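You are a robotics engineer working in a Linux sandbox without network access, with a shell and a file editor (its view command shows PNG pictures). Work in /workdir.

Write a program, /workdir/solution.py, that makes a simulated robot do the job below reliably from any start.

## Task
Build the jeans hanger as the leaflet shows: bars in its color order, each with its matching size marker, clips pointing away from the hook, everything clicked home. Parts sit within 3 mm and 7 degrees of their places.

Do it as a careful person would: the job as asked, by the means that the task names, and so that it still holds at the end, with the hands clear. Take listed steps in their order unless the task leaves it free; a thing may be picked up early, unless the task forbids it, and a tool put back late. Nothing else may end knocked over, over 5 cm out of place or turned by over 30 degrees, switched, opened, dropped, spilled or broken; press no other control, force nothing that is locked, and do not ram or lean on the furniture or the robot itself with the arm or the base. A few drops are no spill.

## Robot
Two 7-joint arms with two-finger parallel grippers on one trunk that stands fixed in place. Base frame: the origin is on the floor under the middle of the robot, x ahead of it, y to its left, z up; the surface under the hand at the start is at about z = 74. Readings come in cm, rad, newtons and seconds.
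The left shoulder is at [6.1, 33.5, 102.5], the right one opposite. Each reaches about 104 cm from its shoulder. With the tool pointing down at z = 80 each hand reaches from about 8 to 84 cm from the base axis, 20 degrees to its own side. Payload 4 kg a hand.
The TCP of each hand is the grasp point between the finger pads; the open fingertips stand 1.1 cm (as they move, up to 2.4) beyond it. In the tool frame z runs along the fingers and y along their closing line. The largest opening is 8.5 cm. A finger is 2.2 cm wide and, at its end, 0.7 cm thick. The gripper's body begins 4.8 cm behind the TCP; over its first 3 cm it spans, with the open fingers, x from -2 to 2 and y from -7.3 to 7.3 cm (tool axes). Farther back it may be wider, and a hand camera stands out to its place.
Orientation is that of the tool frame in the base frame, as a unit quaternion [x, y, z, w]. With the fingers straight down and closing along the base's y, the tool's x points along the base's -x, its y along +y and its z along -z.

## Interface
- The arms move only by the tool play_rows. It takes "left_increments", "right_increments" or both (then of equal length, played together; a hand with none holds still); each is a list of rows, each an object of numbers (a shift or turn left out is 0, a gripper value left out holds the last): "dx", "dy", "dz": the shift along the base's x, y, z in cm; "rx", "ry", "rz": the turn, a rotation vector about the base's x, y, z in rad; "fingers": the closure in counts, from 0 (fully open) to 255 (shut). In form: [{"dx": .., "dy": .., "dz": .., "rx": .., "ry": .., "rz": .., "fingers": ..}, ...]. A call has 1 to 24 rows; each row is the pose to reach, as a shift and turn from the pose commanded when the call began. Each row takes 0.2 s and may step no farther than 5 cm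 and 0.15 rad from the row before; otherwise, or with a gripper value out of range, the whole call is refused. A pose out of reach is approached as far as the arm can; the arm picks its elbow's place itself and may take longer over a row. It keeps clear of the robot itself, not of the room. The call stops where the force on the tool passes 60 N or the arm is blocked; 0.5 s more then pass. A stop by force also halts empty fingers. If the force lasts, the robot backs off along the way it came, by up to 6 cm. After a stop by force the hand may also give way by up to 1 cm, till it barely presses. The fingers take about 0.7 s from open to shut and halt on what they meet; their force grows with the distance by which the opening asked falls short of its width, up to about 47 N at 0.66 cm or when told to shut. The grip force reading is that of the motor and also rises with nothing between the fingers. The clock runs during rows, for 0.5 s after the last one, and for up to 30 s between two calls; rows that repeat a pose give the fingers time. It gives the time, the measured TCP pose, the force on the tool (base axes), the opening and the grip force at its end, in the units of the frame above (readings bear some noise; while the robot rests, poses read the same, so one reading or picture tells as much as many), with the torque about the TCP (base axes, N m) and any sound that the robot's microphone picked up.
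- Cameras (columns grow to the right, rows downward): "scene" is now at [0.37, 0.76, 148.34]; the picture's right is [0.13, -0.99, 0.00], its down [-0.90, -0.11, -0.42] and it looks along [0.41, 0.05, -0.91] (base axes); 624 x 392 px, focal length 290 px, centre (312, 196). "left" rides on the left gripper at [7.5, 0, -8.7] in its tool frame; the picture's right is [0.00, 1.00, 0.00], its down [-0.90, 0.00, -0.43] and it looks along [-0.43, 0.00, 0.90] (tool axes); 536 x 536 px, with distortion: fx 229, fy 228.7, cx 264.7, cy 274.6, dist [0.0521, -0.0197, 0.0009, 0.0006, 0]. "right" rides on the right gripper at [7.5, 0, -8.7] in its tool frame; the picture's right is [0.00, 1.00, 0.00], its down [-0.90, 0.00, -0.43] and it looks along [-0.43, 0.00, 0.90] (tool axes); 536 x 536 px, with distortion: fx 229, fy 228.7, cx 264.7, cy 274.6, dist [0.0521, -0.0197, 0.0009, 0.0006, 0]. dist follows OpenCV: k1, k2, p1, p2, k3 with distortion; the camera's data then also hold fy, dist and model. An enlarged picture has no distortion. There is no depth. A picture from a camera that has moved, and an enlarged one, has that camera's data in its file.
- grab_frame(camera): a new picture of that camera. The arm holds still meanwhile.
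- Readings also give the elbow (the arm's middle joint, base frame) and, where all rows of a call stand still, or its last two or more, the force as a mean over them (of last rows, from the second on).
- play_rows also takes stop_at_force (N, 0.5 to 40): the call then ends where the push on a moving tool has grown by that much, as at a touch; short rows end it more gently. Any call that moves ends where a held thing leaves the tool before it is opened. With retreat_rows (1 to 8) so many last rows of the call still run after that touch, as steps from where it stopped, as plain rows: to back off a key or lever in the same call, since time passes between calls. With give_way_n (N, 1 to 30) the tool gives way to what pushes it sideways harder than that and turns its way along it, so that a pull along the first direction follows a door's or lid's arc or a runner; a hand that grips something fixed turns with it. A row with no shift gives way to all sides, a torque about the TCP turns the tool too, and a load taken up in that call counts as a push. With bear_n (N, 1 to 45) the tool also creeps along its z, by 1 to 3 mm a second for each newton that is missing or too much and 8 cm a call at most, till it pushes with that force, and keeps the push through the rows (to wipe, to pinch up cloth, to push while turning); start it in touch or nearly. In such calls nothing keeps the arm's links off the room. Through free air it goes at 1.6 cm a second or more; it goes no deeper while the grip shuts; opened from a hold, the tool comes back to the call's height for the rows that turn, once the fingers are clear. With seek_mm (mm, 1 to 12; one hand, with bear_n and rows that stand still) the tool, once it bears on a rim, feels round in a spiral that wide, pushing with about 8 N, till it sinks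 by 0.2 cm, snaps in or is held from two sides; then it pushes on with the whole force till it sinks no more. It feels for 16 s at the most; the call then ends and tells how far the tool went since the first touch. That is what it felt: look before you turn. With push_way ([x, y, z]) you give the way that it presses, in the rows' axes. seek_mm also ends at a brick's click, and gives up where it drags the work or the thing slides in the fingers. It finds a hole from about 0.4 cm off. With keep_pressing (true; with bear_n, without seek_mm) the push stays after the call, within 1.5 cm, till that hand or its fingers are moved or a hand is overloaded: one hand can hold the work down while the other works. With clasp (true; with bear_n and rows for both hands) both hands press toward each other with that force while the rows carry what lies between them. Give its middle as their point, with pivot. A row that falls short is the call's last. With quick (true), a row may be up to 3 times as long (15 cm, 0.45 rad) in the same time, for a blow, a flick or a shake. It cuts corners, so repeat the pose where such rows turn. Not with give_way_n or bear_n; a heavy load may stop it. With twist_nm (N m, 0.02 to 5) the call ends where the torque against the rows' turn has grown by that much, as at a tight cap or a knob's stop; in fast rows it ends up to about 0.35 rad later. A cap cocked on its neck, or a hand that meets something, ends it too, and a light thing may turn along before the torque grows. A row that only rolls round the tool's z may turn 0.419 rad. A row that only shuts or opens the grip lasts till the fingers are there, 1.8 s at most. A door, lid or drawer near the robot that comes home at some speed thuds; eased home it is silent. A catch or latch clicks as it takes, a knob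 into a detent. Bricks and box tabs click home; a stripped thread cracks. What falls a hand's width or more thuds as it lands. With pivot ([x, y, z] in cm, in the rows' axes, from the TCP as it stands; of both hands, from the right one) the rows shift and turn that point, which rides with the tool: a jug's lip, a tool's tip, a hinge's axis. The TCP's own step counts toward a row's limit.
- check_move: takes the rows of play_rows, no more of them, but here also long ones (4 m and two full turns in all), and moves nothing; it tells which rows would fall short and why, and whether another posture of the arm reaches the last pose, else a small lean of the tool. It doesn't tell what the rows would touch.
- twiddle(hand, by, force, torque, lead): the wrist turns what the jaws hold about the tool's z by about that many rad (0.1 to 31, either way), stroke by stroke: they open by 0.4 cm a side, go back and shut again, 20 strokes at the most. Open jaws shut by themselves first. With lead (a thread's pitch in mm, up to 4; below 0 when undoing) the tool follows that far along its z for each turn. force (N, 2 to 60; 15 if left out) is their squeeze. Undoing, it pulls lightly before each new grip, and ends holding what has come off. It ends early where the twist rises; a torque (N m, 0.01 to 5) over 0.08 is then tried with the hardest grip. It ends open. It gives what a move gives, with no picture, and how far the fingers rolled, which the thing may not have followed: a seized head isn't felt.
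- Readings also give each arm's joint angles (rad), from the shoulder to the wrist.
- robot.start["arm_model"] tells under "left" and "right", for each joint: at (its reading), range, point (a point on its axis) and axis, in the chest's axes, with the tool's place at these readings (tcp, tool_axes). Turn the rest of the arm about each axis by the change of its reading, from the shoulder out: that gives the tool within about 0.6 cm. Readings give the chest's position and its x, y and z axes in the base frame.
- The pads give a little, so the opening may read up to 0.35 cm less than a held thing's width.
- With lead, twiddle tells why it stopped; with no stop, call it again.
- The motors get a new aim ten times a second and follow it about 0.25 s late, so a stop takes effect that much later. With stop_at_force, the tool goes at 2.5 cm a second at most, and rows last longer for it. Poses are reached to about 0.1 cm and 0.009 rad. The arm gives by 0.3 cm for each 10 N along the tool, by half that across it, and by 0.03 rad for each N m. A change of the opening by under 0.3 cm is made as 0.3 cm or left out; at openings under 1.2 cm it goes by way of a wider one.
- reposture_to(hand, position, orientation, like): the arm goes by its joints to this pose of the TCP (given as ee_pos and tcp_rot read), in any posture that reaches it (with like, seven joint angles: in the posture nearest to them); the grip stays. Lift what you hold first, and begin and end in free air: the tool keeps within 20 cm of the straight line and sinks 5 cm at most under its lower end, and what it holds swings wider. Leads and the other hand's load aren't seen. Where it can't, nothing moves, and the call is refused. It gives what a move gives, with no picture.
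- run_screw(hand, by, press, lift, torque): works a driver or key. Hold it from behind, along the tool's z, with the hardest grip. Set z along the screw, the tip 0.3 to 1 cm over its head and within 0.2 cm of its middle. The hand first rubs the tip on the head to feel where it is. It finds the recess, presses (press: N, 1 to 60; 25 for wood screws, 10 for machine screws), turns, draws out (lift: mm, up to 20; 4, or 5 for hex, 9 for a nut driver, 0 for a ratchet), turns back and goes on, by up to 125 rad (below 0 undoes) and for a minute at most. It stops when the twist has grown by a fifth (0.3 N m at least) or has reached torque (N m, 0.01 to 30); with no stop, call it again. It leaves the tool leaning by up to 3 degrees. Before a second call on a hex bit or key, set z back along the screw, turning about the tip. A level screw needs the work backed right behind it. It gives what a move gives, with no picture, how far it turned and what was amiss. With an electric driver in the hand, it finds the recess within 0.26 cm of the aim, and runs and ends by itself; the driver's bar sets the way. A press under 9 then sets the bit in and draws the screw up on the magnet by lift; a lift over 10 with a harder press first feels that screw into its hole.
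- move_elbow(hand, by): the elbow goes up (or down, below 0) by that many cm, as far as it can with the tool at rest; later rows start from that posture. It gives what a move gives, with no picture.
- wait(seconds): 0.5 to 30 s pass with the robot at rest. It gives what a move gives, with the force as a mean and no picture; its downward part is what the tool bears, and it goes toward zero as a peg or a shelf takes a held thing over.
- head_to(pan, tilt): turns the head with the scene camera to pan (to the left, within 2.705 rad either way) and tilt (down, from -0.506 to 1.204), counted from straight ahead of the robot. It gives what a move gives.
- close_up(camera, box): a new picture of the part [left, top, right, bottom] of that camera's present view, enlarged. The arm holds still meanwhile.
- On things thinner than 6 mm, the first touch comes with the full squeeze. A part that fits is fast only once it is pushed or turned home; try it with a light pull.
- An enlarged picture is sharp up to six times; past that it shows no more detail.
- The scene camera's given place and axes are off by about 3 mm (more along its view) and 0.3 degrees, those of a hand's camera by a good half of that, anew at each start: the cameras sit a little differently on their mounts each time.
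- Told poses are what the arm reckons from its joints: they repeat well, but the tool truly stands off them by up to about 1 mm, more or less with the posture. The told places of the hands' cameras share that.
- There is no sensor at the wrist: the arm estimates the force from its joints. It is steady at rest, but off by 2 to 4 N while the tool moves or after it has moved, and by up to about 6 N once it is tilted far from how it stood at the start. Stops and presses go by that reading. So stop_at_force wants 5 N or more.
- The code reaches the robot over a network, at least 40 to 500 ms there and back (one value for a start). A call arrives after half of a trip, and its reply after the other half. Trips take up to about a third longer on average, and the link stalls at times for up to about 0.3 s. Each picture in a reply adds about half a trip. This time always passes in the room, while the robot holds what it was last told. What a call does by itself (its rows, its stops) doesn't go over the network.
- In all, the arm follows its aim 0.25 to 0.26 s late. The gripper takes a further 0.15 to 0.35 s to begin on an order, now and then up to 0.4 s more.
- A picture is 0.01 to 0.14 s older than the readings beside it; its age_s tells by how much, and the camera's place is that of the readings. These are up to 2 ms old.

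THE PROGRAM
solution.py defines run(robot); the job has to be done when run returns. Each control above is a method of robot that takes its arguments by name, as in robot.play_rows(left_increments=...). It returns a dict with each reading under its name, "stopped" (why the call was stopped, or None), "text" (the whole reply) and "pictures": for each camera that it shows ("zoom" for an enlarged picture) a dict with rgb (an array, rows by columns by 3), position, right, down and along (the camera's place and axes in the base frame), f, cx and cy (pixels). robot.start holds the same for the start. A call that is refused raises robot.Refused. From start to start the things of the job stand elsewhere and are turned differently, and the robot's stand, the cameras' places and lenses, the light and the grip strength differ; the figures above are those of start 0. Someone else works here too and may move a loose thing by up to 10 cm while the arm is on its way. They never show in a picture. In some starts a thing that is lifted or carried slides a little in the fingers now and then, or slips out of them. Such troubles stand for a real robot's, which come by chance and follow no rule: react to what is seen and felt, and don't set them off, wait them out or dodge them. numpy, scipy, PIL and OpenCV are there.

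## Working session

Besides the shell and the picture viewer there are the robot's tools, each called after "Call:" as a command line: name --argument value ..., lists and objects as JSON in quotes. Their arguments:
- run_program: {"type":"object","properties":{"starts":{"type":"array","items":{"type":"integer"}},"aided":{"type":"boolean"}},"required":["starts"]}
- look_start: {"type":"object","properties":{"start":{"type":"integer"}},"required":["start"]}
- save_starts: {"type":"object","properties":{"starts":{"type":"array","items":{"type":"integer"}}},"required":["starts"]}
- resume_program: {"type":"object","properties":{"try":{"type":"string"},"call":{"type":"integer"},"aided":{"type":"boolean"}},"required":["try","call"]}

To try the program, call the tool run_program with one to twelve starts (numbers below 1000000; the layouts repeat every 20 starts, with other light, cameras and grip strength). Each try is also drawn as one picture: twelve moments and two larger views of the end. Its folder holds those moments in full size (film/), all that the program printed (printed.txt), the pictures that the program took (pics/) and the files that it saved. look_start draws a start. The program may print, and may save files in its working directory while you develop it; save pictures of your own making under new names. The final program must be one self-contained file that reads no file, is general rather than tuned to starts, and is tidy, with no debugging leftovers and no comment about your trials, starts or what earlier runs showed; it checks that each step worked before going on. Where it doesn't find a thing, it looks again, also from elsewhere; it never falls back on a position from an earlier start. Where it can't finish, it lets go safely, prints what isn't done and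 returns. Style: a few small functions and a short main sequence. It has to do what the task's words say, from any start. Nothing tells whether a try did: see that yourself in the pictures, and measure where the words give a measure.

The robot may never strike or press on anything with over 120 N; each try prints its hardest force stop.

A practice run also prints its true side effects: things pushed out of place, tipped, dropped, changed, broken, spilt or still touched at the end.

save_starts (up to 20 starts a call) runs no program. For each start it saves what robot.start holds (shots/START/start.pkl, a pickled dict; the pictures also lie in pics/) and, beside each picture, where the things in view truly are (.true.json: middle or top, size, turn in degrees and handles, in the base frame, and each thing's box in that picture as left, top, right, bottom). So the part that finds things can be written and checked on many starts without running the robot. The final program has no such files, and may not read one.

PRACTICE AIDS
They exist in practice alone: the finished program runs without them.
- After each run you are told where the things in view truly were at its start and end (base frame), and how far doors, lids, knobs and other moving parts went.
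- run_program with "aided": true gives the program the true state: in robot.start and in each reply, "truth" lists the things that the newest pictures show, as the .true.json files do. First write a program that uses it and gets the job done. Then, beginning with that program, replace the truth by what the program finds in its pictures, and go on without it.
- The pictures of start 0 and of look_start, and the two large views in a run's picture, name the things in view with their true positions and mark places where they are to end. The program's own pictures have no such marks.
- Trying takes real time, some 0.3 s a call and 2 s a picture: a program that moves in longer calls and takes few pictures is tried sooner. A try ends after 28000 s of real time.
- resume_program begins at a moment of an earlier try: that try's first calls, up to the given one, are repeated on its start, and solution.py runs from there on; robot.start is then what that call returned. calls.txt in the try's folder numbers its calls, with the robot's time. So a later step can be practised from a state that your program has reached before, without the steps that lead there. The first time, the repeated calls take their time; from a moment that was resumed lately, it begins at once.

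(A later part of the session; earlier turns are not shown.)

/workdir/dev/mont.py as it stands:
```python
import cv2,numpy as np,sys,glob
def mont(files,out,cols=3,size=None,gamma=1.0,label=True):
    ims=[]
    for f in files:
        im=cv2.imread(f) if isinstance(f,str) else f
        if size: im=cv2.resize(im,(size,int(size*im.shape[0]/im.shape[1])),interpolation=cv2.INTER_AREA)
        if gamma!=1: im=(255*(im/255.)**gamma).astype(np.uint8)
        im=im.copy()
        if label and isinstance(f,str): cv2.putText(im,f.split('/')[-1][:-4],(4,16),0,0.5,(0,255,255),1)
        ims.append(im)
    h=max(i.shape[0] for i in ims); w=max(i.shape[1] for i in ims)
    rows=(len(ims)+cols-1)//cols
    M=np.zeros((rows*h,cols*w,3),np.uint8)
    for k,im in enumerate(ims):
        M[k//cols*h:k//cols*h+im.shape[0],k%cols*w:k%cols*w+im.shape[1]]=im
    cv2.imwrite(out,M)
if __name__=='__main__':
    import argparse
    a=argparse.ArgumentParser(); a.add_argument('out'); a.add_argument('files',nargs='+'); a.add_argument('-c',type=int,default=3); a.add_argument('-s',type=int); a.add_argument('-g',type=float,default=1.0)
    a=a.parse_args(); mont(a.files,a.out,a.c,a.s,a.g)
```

```bash
cd /workdir; ls; ls src dev; wc -l src/*.py; cat src/a_geometry.py src/b_camera.py
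```

```text
dev
pics
runs
shots
solution.py
src
start0
dev:
build.sh
data.py
e1.py
e2.py
e3.py
e4.py
e5.py
e6.py
e7.py
e8.py
explib.py
explib2.py
explib3.py
f1.py
f2.py
f3.py
f4.py
f5.py
fitdims.py
meas.py
mont.py
t_near.py

src:
a_geometry.py
b_camera.py
c_parts.py
d_arm.py
e_find.py
  100 src/a_geometry.py
  188 src/b_camera.py
   61 src/c_parts.py
  133 src/d_arm.py
  101 src/e_find.py
  583 total
import collections
import functools

import cv2
import numpy as np
from scipy.spatial.transform import Rotation

X, Y, Z = np.eye(3)


# ---------------------------------------------------------------- poses (4 x 4 matrices, cm and rad)

def pose(position=(0, 0, 0), turn=(0, 0, 0)):
    matrix = np.eye(4)
    turn = np.asarray(turn, float)
    matrix[:3, :3] = turn if turn.ndim == 2 else cv2.Rodrigues(turn)[0]
    matrix[:3, 3] = position
    return matrix


def inverse(matrix):
    return pose(-matrix[:3, 3] @ matrix[:3, :3], matrix[:3, :3].T)


def apply(matrix, points):
    return np.asarray(points) @ matrix[:3, :3].T + matrix[:3, 3]


def turn_between(start, end):
    return Rotation.from_matrix(end[:3, :3] @ start[:3, :3].T).as_rotvec()


def nudged(matrix, shift=(0, 0, 0), turn=(0, 0, 0), about=None):
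    """The pose turned about a point (its own origin if none is given) and shifted, in the outer axes."""
    about = matrix[:3, 3] if about is None else about
    return pose(about + shift, turn) @ pose(-about) @ matrix


def unit(vectors):
    return vectors / np.maximum(np.linalg.norm(vectors, axis=-1, keepdims=True), 1e-9)


# ---------------------------------------------------------------- shapes

FACES = np.array([[0, 1, 2], [4, 5, 6], [0, 1, 5], [1, 2, 6], [2, 3, 7], [3, 0, 4]])
EDGES = np.array([[i + a, (i + 1) % 4 + a, a // 4, 2 + i] for a in (0, 4) for i in range(4)]
                 + [[i, i + 4, 2 + i, 2 + (i - 1) % 4] for i in range(4)])


def prism(outline, low, high, axis=2):
    """The eight corners of a four-sided outline drawn out along an axis."""
    return np.vstack([np.insert(np.array(outline, float), axis, level, axis=1) for level in (low, high)])


def box(x0, x1, y0, y1, z0, z1):
    return prism([(x0, y0), (x1, y0), (x1, y1), (x0, y1)], z0, z1)


def planes_of(blocks):
    a, b, c = (blocks[:, FACES[:, i]] for i in range(3))
    normals = unit(np.cross(b - a, c - a))
    normals *= np.sign(np.sum(normals * (a - blocks.mean(1, keepdims=True)), -1, keepdims=True))
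    return normals, np.sum(normals * a, -1)


def depth_outside(planes, points):
    """For each point and block, about how far the point lies outside it (below 0: inside)."""
    normals, offsets = planes
    return ((points @ normals.reshape(-1, 3).T).reshape(len(points), -1, 6) - offsets).max(2)


def ray_blocked(planes, points, ends):
    normals, offsets = planes
    flat, shape = normals.reshape(-1, 3).T, (len(points), -1, 6)
    room = offsets - (points @ flat).reshape(shape)
    speed = ((ends - points) @ flat).reshape(shape)
    when = room / np.where(np.abs(speed) < 1e-9, 1e-9, speed)
    enter = np.where(speed <= -1e-9, when, 0).max(2)
    return (np.maximum(enter, 0) < np.where(speed > -1e-9, when, 1).min(2)).any(1)


class Shape:
    """A rigid body made of convex blocks, with points along its outer edges."""

    def __init__(self, blocks, spacing=0.12, bevel=0.04):
        self.blocks, self.bevel = np.array(blocks), bevel
        self.planes = planes_of(self.blocks)
        self.corners = self.blocks.reshape(-1, 3)
        self.middle = (self.corners.min(0) + self.corners.max(0)) / 2
        samples = []
        for block, normals in zip(self.blocks, self.planes[0]):
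            for i, j, first, second in EDGES:
                count = max(1, round(np.linalg.norm(block[j] - block[i]) / spacing))
                samples += [np.r_[block[i] + t * (block[j] - block[i]), normals[first], normals[second]]
                            for t in (np.arange(count) + 0.5) / count]
        samples = np.array(samples)
        points, first, second = samples[:, :3], samples[:, 3:6], samples[:, 6:9]
        outer = np.all([depth_outside(self.planes, points + 0.02 * (a * first + b * second)).min(1) > 0
                        for a, b in ((1, 1), (1, -1), (-1, 1))], axis=0)
        self.points, self.first, self.second = points[outer], first[outer], second[outer]


# ---------------------------------------------------------------- pictures, and fitting shapes to them

# Colours as log(red / green) and log(blue / green).
PALETTE = {"board": (0.2, -0.29), "grey": (0.01, -0.04), "pink": (0.37, 0.08), "purple": (0.27, 0.45),
           "teal": (-0.62, -0.07), "yellow": (0.17, -0.78), "blue": (-0.35, 0.3), "red": (1.0, -0.1),
           "orange": (0.65, -0.8), "green": (-0.6, -0.6)}


def ramp(values, low, high):
    return np.clip((values - low) / (high - low), 0, 1)


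def sample(image, pixels, border=cv2.BORDER_REPLICATE):
    pixels = np.float32(pixels)
    return cv2.remap(image, pixels[..., 0], pixels[..., 1], cv2.INTER_LINEAR, borderMode=border)


def filled(size, outlines):
    mask = np.zeros(size, np.uint8)
    for corners in outlines:
        cv2.fillConvexPoly(mask, cv2.convexHull(np.int32(np.round(corners * 8))), 1, shift=3)
    return mask


class View:
    """An undistorted picture. `mount` corrects the told camera pose and is shared by a camera's views."""

    def __init__(self, picture, mount):
        self.rgb, self.mount = np.ascontiguousarray(picture["rgb"]), mount
        axes = np.column_stack([picture[k] for k in ("right", "down", "along")])
        self.told = pose(picture["position"], Rotation.from_matrix(axes).as_matrix())
        self.f, self.centre = picture["f"], np.array([picture["cx"], picture["cy"]]) - 0.5
        self.size = np.array(self.rgb.shape[1::-1])
        self.tone = cv2.GaussianBlur(np.sqrt(self.rgb.astype(np.float32) / 255 + 0.01), (0, 0), 0.8)
        self.screens = np.zeros((0, 8, 3))

    @property
    def pose(self):
        return self.told @ self.mount

    def pixels(self, points):
        local = apply(inverse(self.pose), points)
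        return self.centre + self.f * local[..., :2] / np.maximum(local[..., 2:], 0.5)

    def on_level(self, points, height):
        """Where the lines of sight through these points meet a level plane."""
        eye = self.pose[:3, 3]
        return eye + (points - eye) * (height - eye[2]) / (points - eye)[..., 2:]

    def scale(self, point):
        """Pixels per cm at that point."""
        return self.f / max(apply(inverse(self.pose), point)[2], 0.5)

    def holds(self, pixels, margin=3):
        return np.all((pixels >= margin) & (pixels < self.size - margin - 1), axis=-1)

    def outline(self, blocks):
        return filled(self.size[::-1], self.pixels(blocks))

    def edges(self):
        """The direction across each sharp edge, as given by `doubled`, and zero elsewhere."""
        slopes = np.stack([cv2.Sobel(self.tone, -1, *axis, scale=0.25) for axis in ((1, 0), (0, 1))], -1)
        slope = np.take_along_axis(slopes, np.linalg.norm(slopes, axis=-1).argmax(2)[..., None, None], 2)[:, :, 0]
        crest = cv2.Canny(*np.int16(1e4 * np.moveaxis(slope, -1, 0)), 100, 160, L2gradient=True) > 0
        return np.float32(doubled(slope) * (crest * ramp(np.linalg.norm(slope, axis=-1), 0, 0.035))[..., None])

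    def colours(self):
        """For each colour, how much each pixel looks like it (0 to 1). The hand's own pixels look like none."""
        free = 1 - self.outline(self.screens)
        rgb = cv2.GaussianBlur(self.rgb.astype(np.float32), (0, 0), 0.8) + 8
        hue, light = np.log(rgb[..., ::2] / rgb[..., 1:2]), rgb.max(2)
        palette = np.float32(list(PALETTE.values()))
        cast = hue[::6, ::6, None] - palette[:2]
        ground = (np.linalg.norm(cast, axis=-1) < 0.16) & (free & (light > light.mean() / 2))[::6, ::6, None].astype(bool)
        hue -= np.median(np.vstack([cast[ground], np.zeros((50, 2))]), 0)
        light /= np.percentile(np.r_[light[::6, ::6][ground.any(2)], light.mean()], 60)
        distance = np.sum((hue[..., None, :] - palette) ** 2, -1)
        distance[..., 0] += 0.12 * ramp(light, 1.2, 1.4)
        weights = np.exp((distance.min(-1, keepdims=True) - distance) / 0.03)
        hues = dict(zip(PALETTE, np.moveaxis(weights / weights.sum(-1, keepdims=True), -1, 0)))
        looks = {name: look * ramp(light, 0.15, 0.3) for name, look in hues.items()}
        looks["white"] = hues["grey"] * ramp(light, 0.55, 0.8)
        looks["black"] = ramp(light, 0.85, 0.3) * (1 - (1 - hues["grey"]) * ramp(light, 0.25, 0.45))
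        return {name: np.float32(look * free) for name, look in looks.items()}


def doubled(directions):
    """Unit directions in the picture with their angles doubled, so that opposite ones are alike."""
    x, y = np.moveaxis(unit(directions), -1, 0)
    return np.stack([x * x - y * y, 2 * x * y], -1)


def seen_edges(view, shape, place, others):
    """The shape's edge points that the view shows: places, directions, outward sides and which are outlines."""
    eye = apply(inverse(place), view.pose[:3, 3])
    sight = unit(eye - shape.points)
    facing = np.array([np.sum(sight * shape.first, 1), np.sum(sight * shape.second, 1)])
    out, along = shape.first + shape.second, np.cross(shape.first, shape.second)
    across = unit(np.cross(along, sight))
    across *= np.sign(np.sum(across * out, 1, keepdims=True) + 1e-9)
    rim = facing.min(0) < 0.04
    corner = out / (1 + np.sum(shape.first * shape.second, 1, keepdims=True))
    points = apply(place, shape.points + shape.bevel * (np.where(rim[:, None], across, unit(out)) - corner))
    keep = np.flatnonzero((facing.max(0) > 0.04) & view.holds(view.pixels(points)))
    for blocks in (apply(place, shape.blocks), view.screens, *others):
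        if len(keep) and len(blocks):
            starts = apply(place, shape.points[keep] + 0.01 * out[keep])
            keep = keep[~ray_blocked(planes_of(blocks), starts, view.pose[:3, 3])]
    return points[keep], along[keep] @ place[:3, :3].T, across[keep] @ place[:3, :3].T, rim[keep]


def find_edges(image, pixels, normals, span):
    """Searches across predicted edges for the image's own: their offsets in pixels and their contrasts.

    In an image of one channel only edges count that fall along the normal."""
    steps = np.arange(-span - 2, span + 3)
    line = pixels[:, None] + steps[:, None] * normals[:, None]
    sideways = normals[:, None, ::-1] * (1.5, -1.5)
    profile = sum(sample(image, line + k * sideways) for k in (-1, 0, 1)) / 3
    fall = profile[:, :-2] - profile[:, 2:]
    slope = np.linalg.norm(fall, axis=2) if image.ndim == 3 else np.maximum(fall, 0) / 3
    before, here, after = slope[:, :-2], slope[:, 1:-1], slope[:, 2:]
    merit = np.where((here >= before) & (here > after), np.sqrt(here), 0) * np.exp(-(steps[2:-2] / span) ** 2)
    pick = np.arange(len(pixels)), merit.argmax(1)
    bend = np.minimum(before[pick] - 2 * here[pick] + after[pick], -1e-6)
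    offset = steps[2:-2][pick[1]] + np.clip(0.5 * (before[pick] - after[pick]) / bend, -0.5, 0.5)
    return offset, np.where(merit[pick] > 0, here[pick], 0)


def edge_terms(view, shape, place, reach, colour, others):
    """Per edge point: how its misfit changes with the pose, the misfit in cm, a weight, and whether it fits.

    With a colour only the outline of that colour is sought."""
    points, along, across, rim = seen_edges(view, shape, place, others)
    if len(points) < 10:
        return np.zeros((1, 6)), np.zeros(1), np.zeros(1), np.zeros(1, bool)
    pixels, scale = view.pixels(points), view.scale(points.mean(0))
    normals = unit(view.pixels(points + 0.01 * along) - pixels)[:, ::-1] * (1, -1)
    slopes = np.stack([np.sum((view.pixels(points + 0.01 * e) - pixels) * normals, 1) for e in (X, Y, Z)], 1)
    outward = np.sign(np.sum(slopes * across, 1, keepdims=True))
    normals, slopes = normals * outward, slopes * outward * 100 / scale
    span = max(2, round(reach * scale))
    offset, contrast = find_edges(view.colours[colour] if colour else view.tone, pixels, normals, span)
    weight = ramp(contrast, 0.012, 0.07) * np.where(rim, 1, 0 if colour else 0.5)
    weight /= (1 + (offset / ((0.7 if colour else 0.4) * span)) ** 2) * (0.05 ** 2 + (1.5 / scale) ** 2)
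    fits = (np.abs(offset) < 0.5 + 0.03 * scale) & (contrast > 0.015)
    return np.hstack([slopes, np.cross(points - apply(place, shape.middle), slopes)]), offset / scale, weight, fits


Fit = collections.namedtuple("Fit", "place share merit")


def fit(views, shape, place, colour=None, slack=(1, 1, 0.5, 0.3, 0.3, 0.3), others=(), widest=0.7):
    """Moves a shape onto its edges in the views, first onto the outline of its colour if one is given.

    `slack` is how far the guess may be off (cm, rad). Gives the pose, the share of the edges that fit, and a merit
    that grows with their number."""
    guess, stiffness = place, np.array(slack, float) ** -2
    for reach in (0.7, 0.5, 0.35, 0.25, 0.2, 0.15, 0.1, 0.08, 0.06):
        if reach > widest:
            continue
        terms = [edge_terms(view, shape, place, reach, colour if reach > 0.2 else None, others) for view in views]
        slopes, offsets, weights, fits = map(np.concatenate, zip(*terms))
        middle = apply(place, shape.middle)
        drift = np.r_[middle - apply(guess, shape.middle), turn_between(guess, place)]
        damping = np.diag([30, 30, 300, 300, 300, 100]) * (reach > 0.4)
        step = np.linalg.solve(np.diag(stiffness) + damping + slopes.T @ (slopes * weights[:, None]),
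                               slopes.T @ (weights * offsets) - stiffness * drift)
        place = nudged(place, step[:3], step[3:], middle)
    return Fit(place, fits.mean(), np.sum(fits - 0.55))


def best_fit(views, shape, guesses, enough=0.9, **options):
    """The best fit from several guesses; the later ones are only tried while none is good enough."""
    best = Fit(np.eye(4), 0, -np.inf)
    for guess in guesses:
        best = max(best, fit(views, shape, guess, **options), key=lambda result: result.merit)
        if best.share >= enough:
            break
    return best


def around(place, distance):
    return [place] + [nudged(place, distance * np.array([np.cos(a), np.sin(a), 0])) for a in np.arange(8) * np.pi * 0.75]
```

```bash
cd /workdir; cat src/c_parts.py src/d_arm.py src/e_find.py; cat dev/build.sh
```

```text
# ---------------------------------------------------------------- the kit
# Each part's axes are those it has in the built hanger: x away from the hook, y along the bars, z up from its foot.

POCKETS = -7.15 + 7.5 * np.arange(4)
COLLARS = (1.22, 7.23, 9.67)
CLIP_SEAT = 8.45


def mirrored(blocks):
    return blocks + [block * (1, -1, 1) for block in blocks]


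def frame_blocks():
    ends = np.r_[-9.15, np.add.outer(POCKETS, (-0.65, 0.65)).ravel(), 17.35]
    side = [box(-17.35, -13.15, 1.15, 2.2, 0.4, 1.6), box(-17.35, -16.5, 0.37, 1.15, 0.4, 1.6),
            prism([(-14.95, 2.2), (-13.15, 2.2), (-9.15, 12.8), (-10.9, 12.8)], 0, 1.6),
            prism([(-10.9, 12.8), (-9.15, 12.8), (-9.15, 14.7), (-10.15, 14.7)], 0, 1.6),
            box(-9.15, 17.35, 14.05, 14.7, 0, 1.6), box(-9.15, 17.35, 12.8, 14.05, 0, 0.8)]
    side += [box(a, b, 12.8, 14.05, 0.8, 1.6) for a, b in ends.reshape(-1, 2)]
    return mirrored(side) + [box(-17.35, -13.15, -2.2, 2.2, 0, 0.4), box(-14, -13.15, -1.15, 1.15, 0.4, 1.6),
                             box(-17.35, -16.5, -0.37, 0.37, 0.4, 0.8)]


def saddle_blocks(half, top):
    return [box(-half, -0.65, -1, 1, 0, 1.6), box(0.65, half, -1, 1, 0, 1.6), box(-half, half, -1, 1, 1.6, top)]


def wire_blocks():
    path = np.array([(-1.2, 0), (-3.1, 0), (-3.9, 1.5), (-4.9, 2.5), (-6.15, 2.8), (-7.4, 2.5), (-8.45, 1.65),
                     (-9, 0.5), (-9, -0.8), (-8.4, -1.95), (-7.35, -2.7), (-6.5, -2.8)])
    sides = 0.18 * unit(np.diff(path, axis=0))[:, ::-1] * (1, -1)
    return [prism([a + s, b + s, b - s, a - s], 0.65, 1.0) for a, b, s in zip(path, path[1:], sides)]


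class Kind(Shape):
    """A kind of part: its shape, further thin blocks that only take up room, and the ways it can lie."""

    def __init__(self, name, blocks, spacing, bevel, rests=(), twofold=False, thin=()):
        super().__init__(blocks, spacing, bevel)
        self.name, self.twofold = name, twofold
        self.body = np.array([*blocks, *thin])
        self.rests = [pose(turn=np.radians(turn)) for turn in [(0, 0, 0), *rests]]
        self.length = np.ptp(self.corners, axis=0).max()

    def lying(self, attitude, spot, level):
        """The pose in this attitude with the part's middle over the spot and its lowest corner on the level."""
        middle, lowest = apply(attitude, self.middle), apply(attitude, self.corners)[:, 2].min()
        return nudged(attitude, (spot[0] - middle[0], spot[1] - middle[1], level - lowest))


FRAME = Kind("frame", frame_blocks(), 0.2, 0.05)
HOOK = Kind("hook", [box(-1.2, 1.2, -1.1, 1.1, 0.1, 2.2), box(-6.45, -5.55, -3.25, -2.35, 0.3, 1.2)], 0.1, 0.01,
            thin=wire_blocks())
BAR = Kind("bar", [box(-0.6, 0.6, -14, 14, 0, 1.2)]
           + mirrored([box(-0.76, 0.76, y - 0.14, y + 0.14, 0, 1.4) for y in COLLARS]), 0.15, 0.12, twofold=True)
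CLIP = Kind("clip", saddle_blocks(1.2, 2.4) + [prism([(1.2, 0), (4.6, 0), (4.6, 0.77), (1.2, 0.47)], -1, 1, 1),
                                               prism([(1.2, 1.84), (4.6, 0.87), (4.6, 1.39), (1.2, 2.4)], -1, 1, 1)],
            0.12, 0.04, rests=[(90, 0, 0), (-90, 0, 0), (0, 180, 0), (0, 163, 0), (0, -90, 0)])
MARKER = Kind("marker", saddle_blocks(1.15, 2.2), 0.1, 0.04, rests=[(90, 0, 0), (0, 90, 0), (180, 0, 0)], twofold=True)


# ---------------------------------------------------------------- cameras and arms

DOWN = np.diag([-1.0, 1.0, -1.0])
WRIST = np.array([0, 0, -31.0])


def tool_pose(position, yaw, lean=(0, 0, 0)):
    """The tool pointing down, turned by yaw and then leaning about a level axis."""
    return pose(position, lean) @ pose(turn=yaw * Z) @ pose(turn=DOWN)


def yaw_and_lean(tool):
    axis = np.cross(-Z, tool[:3, 2])
    lean = unit(axis) * np.arctan2(np.linalg.norm(axis), -tool[2, 2])
    upright = pose(turn=-lean) @ tool
    return np.arctan2(-upright[1, 0], -upright[0, 0]), lean


def wrapped(angle):
    return (angle + np.pi) % (2 * np.pi) - np.pi


def fingertip(gap):
    """How far the fingertips stand beyond the TCP."""
    return np.sqrt(5.75 ** 2 - (gap / 2 - 0.57) ** 2) - 3.32


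def closure(gap):
    return float(np.interp(gap, [0, 1.11, 2.51, 4.51, 5.83, 8.53], [255, 220, 180, 120, 80, 0]))


def hand_blocks(gap):
    """The pads, fingers and palm in the tool's axes."""
    tip, y = fingertip(gap), gap / 2
    finger = [box(-1.15, 1.15, y - 0.03, y + 0.78, tip - 3.8, tip + 0.03),
              prism([(y, tip - 0.5), (y + 1.45, tip - 0.5), (y + 1.9, tip - 3.8), (y, tip - 3.8)], -0.8, 0.8, 0),
              prism([(y - 0.1, tip - 3.7), (y + 3.3, tip - 3.7), (7.3, -8), (0.5, -8)], -2, 2, 0)]
    return np.array(mirrored(finger) + [box(-2, 2, -4, 4, -9, -4.7)])


class Camera:
    def __init__(self, robot, name, picture, carrier=np.eye(4)):
        self.robot, self.name, self.mount = robot, name, np.eye(4)
        self.whole = View(picture, self.mount)
        self.offset = inverse(carrier) @ self.whole.told

    def close_up(self, points=None, carrier=np.eye(4)):
        """An enlarged picture of the part of the view that holds these points."""
        size = self.whole.size
        low, high = np.zeros(2), size
        if points is not None:
            self.whole.told = carrier @ self.offset
            pixels = np.clip(self.whole.pixels(np.reshape(points, (-1, 3))), 0, size)
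            half = size * np.clip(np.max(np.ptp(pixels, axis=0) / size), 1 / 6, 1) / 2
            middle = np.clip((pixels.min(0) + pixels.max(0)) / 2, half, size - half)
            low, high = middle - half, middle + half
        reply = self.robot.close_up(camera=self.name, box=[int(round(edge)) for edge in (*low, *high)])
        return View(reply["pictures"]["zoom"], self.mount)


class Arm:
    def __init__(self, robot, side):
        self.robot, self.side, self.sign = robot, side, 1 if side == "left" else -1
        self.shoulder = np.add(robot.start["chest position"], robot.start["arm_model"][side]["point"][1])
        self.read(robot.start)
        self.aim, self.clicked = self.pose, False
        self.camera = Camera(robot, side, robot.start["pictures"][side], self.pose)

    def read(self, reply):
        turn = Rotation.from_quat(reply[self.side + "_tcp_rot"]).as_matrix()
        self.pose = pose(reply[self.side + "_ee_pos"], turn)
        self.gap, self.push = reply[self.side + "_finger_gap"], reply[self.side + "_force"][2]
        self.roll = -self.sign * reply[self.side + "_joint angles"][6]

    def look(self, points=None):
        view = self.camera.close_up(points, self.pose)
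        view.screens = apply(self.pose, hand_blocks(self.gap))
        return view

    def rows(self, poses, **more):
        steps = [np.r_[p[:3, 3] - self.aim[:3, 3], turn_between(self.aim, p)].tolist() for p in poses]
        rows = [dict(zip(("dx", "dy", "dz", "rx", "ry", "rz"), step), **more) for step in steps]
        return {self.side + "_increments": rows}

    def play(self, poses, gap=None, **options):
        """Plays the poses as rows and tells whether they all ran."""
        fingers = {} if gap is None else {"fingers": closure(gap)}
        for first in range(0, len(poses), 20):
            batch = poses[first:first + 20]
            reply = self.robot.play_rows(**self.rows(batch, **fingers), **options)
            self.read(reply)
            self.clicked |= "snap" in reply["text"]
            self.aim = self.pose if reply["stopped"] or "bear_n" in options else batch[-1]
            if reply["stopped"]:
                return False
        return True

    def heading(self, tool):
        reach = apply(tool, WRIST) - self.shoulder
        return np.arctan2(reach[1], reach[0])

    def twist(self, tool):
        """How far the wrist is rolled from the middle of its range in this pose."""
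        return wrapped(yaw_and_lean(tool)[0] - self.heading(tool) - np.pi)

    def path(self, goals, step=4.5, turn=0.135):
        """Poses from the commanded one through the goals, turning the way that the wrist's range allows."""
        start, poses = self.aim, []
        twist = self.roll + wrapped(self.twist(start) - self.roll)
        for goal in goals:
            (yaw, lean), (last_yaw, last_lean) = yaw_and_lean(start), yaw_and_lean(goal)
            spin = wrapped(last_yaw - yaw)
            if abs(spin) > 0.3:
                spin = wrapped(self.heading(goal) - self.heading(start)) + self.twist(goal) - twist
            shift, tilt = goal[:3, 3] - start[:3, 3], last_lean - lean
            count = int(max(np.linalg.norm(shift) / step, np.hypot(spin, np.linalg.norm(tilt)) / turn)) + 1
            poses += [tool_pose(start[:3, 3] + t * shift, yaw + t * spin, lean + t * tilt)
                      for t in np.arange(1, count + 1) / count]
            start, twist = goal, twist + spin - wrapped(self.heading(goal) - self.heading(start))
        return poses

    def move(self, *goals, gap=None, step=4.5, **options):
        """A move through free air; tells whether the last goal was reached."""
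        ran = self.play(self.path(goals, step), gap, **options)
        miss = np.linalg.norm(self.pose[:3, 3] - self.aim[:3, 3]) + 15 * np.linalg.norm(turn_between(self.aim, self.pose))
        if miss > 0.4:
            self.aim = self.pose
        return ran and miss < 2

    def grip(self, gap):
        self.play([self.aim], gap)


# ---------------------------------------------------------------- finding parts in a picture

def level_grid(spot, radius, level, density):
    steps = np.arange(-round(radius * density), round(radius * density) + 1) / density
    return np.stack(np.broadcast_arrays(spot[0] + steps[:, None], spot[1] + steps, level), -1)


def attitudes(kind, leans=()):
    step = min(0.22, 0.9 / kind.length + 0.02)
    for lean in [(0, 0, 0), *leans]:
        for rest in kind.rests:
            for yaw in np.arange(0, np.pi if kind.twofold and rest[2, 2] ** 2 > 0.5 else 2 * np.pi, step):
                yield pose(turn=lean) @ pose(turn=yaw * Z) @ rest


def outline_matches(view, likeness, kind, spot, radius, level, leans=()):
    """For each attitude, the place near the spot where the part's outline matches best: (score, pose), best first."""
    density, half = np.clip(24 / kind.length + 1.5, 2, 60 / radius + 2), 0.7 * kind.length + 2
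    grid = level_grid(spot, radius + half, level + 1, density)
    blurred = cv2.GaussianBlur(likeness, (0, 0), max(0.3, 0.4 * view.scale(np.r_[spot[:2], level]) / density))
    image = sample(blurred, view.pixels(grid), cv2.BORDER_CONSTANT)
    if image.max() < 0.4:
        return []
    size, matches = 2 * round(half * density) + 1, []
    for attitude in attitudes(kind, leans):
        place = kind.lying(attitude, spot, level)
        flat = view.on_level(apply(place, kind.blocks), level + 1)[..., 1::-1] - spot[1::-1]
        inside = filled((3 * size, 3 * size), 3 * (flat * density + size // 2) + 1)
        ring = cv2.dilate(inside, np.ones((3, 3)), iterations=round(1.1 * density) + 1) - inside
        template = cv2.resize(np.float32(inside / inside.sum() - ring / ring.sum()), (size, size),
                              interpolation=cv2.INTER_AREA) * 9
        _, score, _, (column, row) = cv2.minMaxLoc(cv2.matchTemplate(image, template, cv2.TM_CCORR))
        matches.append((score, kind.lying(attitude, grid[row + size // 2, column + size // 2], level)))
    return sorted(matches, key=lambda match: -match[0])


def angle_apart(kind, first, second):
    flips = (first, first @ pose(turn=np.pi * Z)) if kind.twofold else (first,)
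    return min(np.linalg.norm(turn_between(flip, second)) for flip in flips)


def agreement(view, kind, colour, place):
    """How well the part's outline at this pose covers the colour around it, from 0 to 1."""
    inside = view.outline(apply(place, kind.blocks))
    ring = cv2.dilate(inside, np.ones((3, 3)), iterations=round(0.25 * view.scale(place[:3, 3])) + 1) - inside
    free, likeness = view.outline(view.screens) == 0, view.colours[colour]
    return sum(sign * likeness[(mask > 0) & free].sum() / max(((mask > 0) & free).sum(), 1)
               for sign, mask in ((1, inside), (-1, ring)))


def rocked(kind, place, angle):
    return [nudged(place, turn=angle * axis, about=apply(place, kind.middle)) for axis in (0 * X, X, -X, Y, -Y)]


def edge_matches(view, kind, places):
    """Slides each pose a little to where its edges match the picture's best: (score, pose), best first."""
    scale = view.scale(places[0][:3, 3])
    shrink = min(1, 12 / scale)
    field = cv2.resize(view.edges, None, fx=shrink, fy=shrink, interpolation=cv2.INTER_AREA)
    field = cv2.GaussianBlur(field, (0, 0), 0.1 * scale * shrink) * 0.25 * scale
    shifts, matches = level_grid((0, 0), 0.7, 0, 12).reshape(-1, 3), []
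    for place in places:
        points, along = (values[::2] for values in seen_edges(view, kind, place, ())[:2])
        if len(points) < 10:
            continue
        pixels, middle = view.pixels(points), points.mean(0)
        moved = pixels + (view.pixels(middle + shifts) - view.pixels(middle))[:, None]
        seen = sample(field, (moved + 0.5) * shrink - 0.5, cv2.BORDER_CONSTANT)
        scores = -np.einsum("spc,pc->s", seen, doubled(view.pixels(points + 0.01 * along) - pixels)) - 0.15 * len(points)
        matches.append((scores.max(), nudged(place, shifts[scores.argmax()])))
    return sorted(matches, key=lambda match: -match[0])


def identify(view, likeness, kind, spot, level, tries=8):
    """The attitude and pose that best explain the part at a spot."""
    tumbles = len(kind.rests) > 1
    matches = outline_matches(view, likeness, kind, spot, 1.5, level, 0.33 * np.array([X, -X, Y, -Y]) if tumbles else ())
    places, guesses = [place for score, place in matches[:300] if score > 0.6 * matches[0][0]], []
    for _, place in edge_matches(view, kind, places) if places else ():
        if len(guesses) < tries and all(angle_apart(kind, place, guess) > 1.2 / kind.length for guess in guesses):
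            guesses.append(place)
    tilt = 0.3 if tumbles else 0.02
    options = dict(enough=2, slack=(1, 1, 0.3, tilt, tilt, 0.3), widest=0.35)
    best = best_fit([view], kind, guesses, **options)
    return best_fit([view], kind, rocked(kind, best.place, 0.14), **options) if tumbles and best.share else best


def find_all(view, kind, colour, spot, radius, level, most, tries=6):
    """Parts of a kind and colour within a square around the spot, as (pose, share of edges, agreement)."""
    likeness, found = view.colours[colour].copy(), []
    for _ in range(most + 2):
        matches = outline_matches(view, likeness, kind, spot, radius, level)
        if not matches or matches[0][0] < 0.25:
            break
        rough = matches[0][1]
        found.append(identify(view, likeness, kind, apply(rough, kind.middle), level, tries))
        for place in (rough, found[-1][0]):
            likeness[cv2.dilate(view.outline(apply(place, kind.blocks)), np.ones((3, 3))) > 0] = 0
    return found
#!/bin/bash
# usage: dev/build.sh out.py extra files...
out=$1; shift
cat /workdir/src/[a-z]_*.py "$@" > $out
```

```bash
cd /workdir; cat dev/data.py dev/t_near.py dev/e8.py; cat dev/e7.py
```

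```text
import glob,pickle,sys,time
sys.path.insert(0,'/workdir/dev')
exec(''.join(open(f).read() for f in sorted(glob.glob('/workdir/src/[a-z]_*.py'))))
from mont import mont
np.set_printoptions(precision=3,suppress=True,linewidth=170)
def load(i):
    S=pickle.load(open(glob.glob(f'/workdir/runs/01[1-3]_start{i}/views.pkl')[0],'rb'))
    for v in S.values():
        if isinstance(v,dict): v['rgb']=cv2.imdecode(v['rgb'],1)
    return S
def mkview(p,mount=None):
    v=View(p,np.eye(4) if mount is None else mount)
    if 'tool' in p: v.screens=apply(p['tool'],hand_blocks(p['gap']))
    return v
def overlay(view,items,gamma=0.7,r=5):
    im=(255*(view.rgb[:,:,::-1]/255.)**gamma).astype(np.uint8).copy()
    for shape,place in items:
        pts,_,_,rim=seen_edges(view,shape,place,())
        for p,q in zip(view.pixels(pts),rim): cv2.circle(im,tuple(np.int32(np.round(p*8))),r,(0,255,0) if q else (0,0,255),-1,cv2.LINE_AA,3)
    return im
def eul(T): return np.r_[T[:3,3],np.degrees(Rotation.from_matrix(T[:3,:3]).as_euler('xyz'))]
exec(open('/workdir/dev/data.py').read())
def desc(kind,P):
    c=apply(P,kind.middle); return np.r_[c,np.degrees(np.arctan2(P[1,0],P[0,0])),np.degrees(np.arccos(np.clip(P[2,2],-1,1)))]
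ims=[]
for i in map(int,sys.argv[1:]):
    S=load(i); T=S['truth']; F=np.array(T[0]['centre'])
    for k in range(8):
        p=S[f'near{k}']; v=mkview(p); tr=min(T,key=lambda t:np.linalg.norm(np.array(t['centre'])-p['target']))
        kind,col=(CLIP,'black') if 'clip' in tr['name'] else (MARKER,tr['name'].split()[0])
        t=time.time(); P,q,_=identify(v,v.colours[col],kind,p["target"],74.5); a=agreement(v,kind,col,P); d=desc(kind,P)-[*tr['centre'],tr['yaw'],tr['tilt']]; m=180 if kind is MARKER else 360; d[3]=(d[3]+m/2)%m-m/2
        bad=np.abs(d[3:]).max()>4
        if bad or q<0.85: print(i,k,kind.name,tr['tilt'],np.round(d,1),'%.2f %.2f %.1fs'%(q,a,time.time()-t),'BAD' if bad else '')
        if bad: ims.append(overlay(v,[(kind,P)],r=12)); cv2.putText(ims[-1],f'{i} {k}',(5,30),0,1,(0,0,255),2)
if ims: mont(ims[:20],f'/tmp/m{sys.argv[1]}.png',5,size=300)

import pickle
np.set_printoptions(precision=2,suppress=True,linewidth=170)
def keep(store,name,view,a=None):
    store[name]=dict(rgb=view.rgb,position=view.told[:3,3],right=view.told[:3,0],down=view.told[:3,1],along=view.told[:3,2],f=view.f,cx=view.centre[0]+.5,cy=view.centre[1]+.5)
    if a: store[name].update(tool=a.pose,gap=a.gap)
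def run(robot):
    S={}
    arms=[Arm(robot,s) for s in ('left','right')]
    park=lambda a: tool_pose([22,a.sign*66,100],a.sign*np.pi*0.75)
    for a in arms:
        g=a.sign
        base=tool_pose([52,g*24-4,106],g*np.pi/2,[0,-0.4,0])
        if g==1: arms[1].move(nudged(arms[1].aim,[0,min(0,-30-arms[1].aim[1,3]),0]))
        ok=a.move(nudged(a.aim,[0,0,max(0,106-a.aim[2,3])]),base)
        for k,d in enumerate([(0,0,0),(0,-g*5,0),(-4.5,0,-2)]):
            if k: ok&=a.move(nudged(base,d))
            keep(S,f'{a.side}_stereo{k}',a.look(),a)
        ok&=a.move(park(a))
        if not ok: print('MOVE FAILED',a.side)
    robot.head_to(pan=0,tilt=0.89)
    r=robot.grab_frame(camera='scene'); S['truth']=T=r.get('truth')
    cam=Camera(robot,'scene',r['pictures']['scene']); keep(S,'scene',cam.whole)
    F=np.array([t['centre'] for t in T if 'frame' in t['name']][0])
    for k,b in enumerate([box(-24,24,12,58,-1,2),box(-24,24,-22,22,-1,2),box(-27,3,-48,-12,-1,2),box(-3,32,-48,-12,-1,2)]):
        keep(S,f'tile{k}',cam.close_up(b+F))
    keep(S,'leaflet',cam.close_up(box(20,36,-22,22,-1,30)+F))
    for a in arms:
        g=a.sign
        P=tool_pose([F[0],F[1]-g*9,86],g*np.pi/2)
        ok=a.move(nudged(P,[0,0,10]),P,gap=6)
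        keep(S,f'{a.side}_fingers0',a.look(apply(a.pose,box(-2,2,-a.gap/2-1.5,a.gap/2+1.5,-2,3))),a)
        if g==1: a.move(nudged(P,[0,0,10]),park(a))
    parts=[np.array(t['centre']) for t in T if 'clip' in t['name'] or 'marker' in t['name']]
    n=0
    for d,yaw in [((-10,-36),-np.pi/2),((0,-30),-np.pi)]:
        P=tool_pose([F[0]+d[0],F[1]+d[1],88],yaw)
        a.move(P,gap=8.5)
        c=apply(a.pose,[2,0,12])
        for p in sorted(parts,key=lambda p:np.linalg.norm(p-c))[:4]:
            keep(S,f'near{n}',a.look(p+box(-4,4,-4,4,0,0)),a); S[f'near{n}']['target']=p; n+=1
    for v in S.values():
        if isinstance(v,dict): v['rgb']=cv2.imencode('.png',v['rgb'])[1]
    pickle.dump(S,open('views.pkl','wb'))

import pickle
np.set_printoptions(precision=2,suppress=True,linewidth=170)
def keep(store,name,view):
    store[name]=dict(rgb=view.rgb,position=view.told[:3,3],right=view.told[:3,0],down=view.told[:3,1],along=view.told[:3,2],f=view.f,cx=view.centre[0]+.5,cy=view.centre[1]+.5)
def run(robot):
    S={}
    arms=[Arm(robot,s) for s in ('left','right')]
    for a in arms:
        g=a.sign
        base=tool_pose([52,g*17+g*7.5,106],g*np.pi/2,[0,-0.4,0])
        ok=a.move(nudged(a.aim,[0,0,max(0,106-a.aim[2,3])]),base); print(a.side,ok,a.pose[:3,3],a.roll,a.twist(a.pose))
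        for k,d in enumerate([(0,0,0),(0,g*5,0),(-4.5,0,-2)]):
            if k: a.move(nudged(base,d))
            keep(S,f'{a.side}_stereo{k}',a.look()); S[f'{a.side}_stereo{k}'].update(tool=a.pose,gap=a.gap)
        ok=a.move(tool_pose([45,g*30,88],g*np.pi/2)); print(a.side,ok,a.pose[:3,3],a.roll,a.twist(a.pose))
        for k,gap in enumerate((8.53,4)):
            a.grip(gap)
            keep(S,f'{a.side}_fingers{k}',a.look(apply(a.pose,box(-2,2,-a.gap/2-2,a.gap/2+2,-2,3)))); S[f'{a.side}_fingers{k}'].update(tool=a.pose,gap=a.gap)
        ok=a.move(tool_pose([45,g*30,100],g*np.pi/2),tool_pose([22,g*66,100],g*np.pi*0.75)); print(a.side,ok,a.pose[:3,3],a.roll,a.twist(a.pose))
    r=robot.head_to(pan=0,tilt=0.89); print(r['text'],list(r.get('pictures',{})))
    r=robot.grab_frame(camera='scene'); S['truth']=r.get('truth')
    cam=Camera(robot,'scene',r['pictures']['scene']); keep(S,'scene',cam.whole)
    for k,b in enumerate([box(22,80,5,65,74,77),box(22,80,-50,5,74,77),box(20,50,-48,-5,74,77),box(45,80,-48,-5,74,77)]):
        keep(S,f'tile{k}',cam.close_up(b))
    keep(S,'leaflet',cam.close_up(box(60,88,-22,32,74,104)))
    pickle.dump(S,open('views.pkl','wb'))
```

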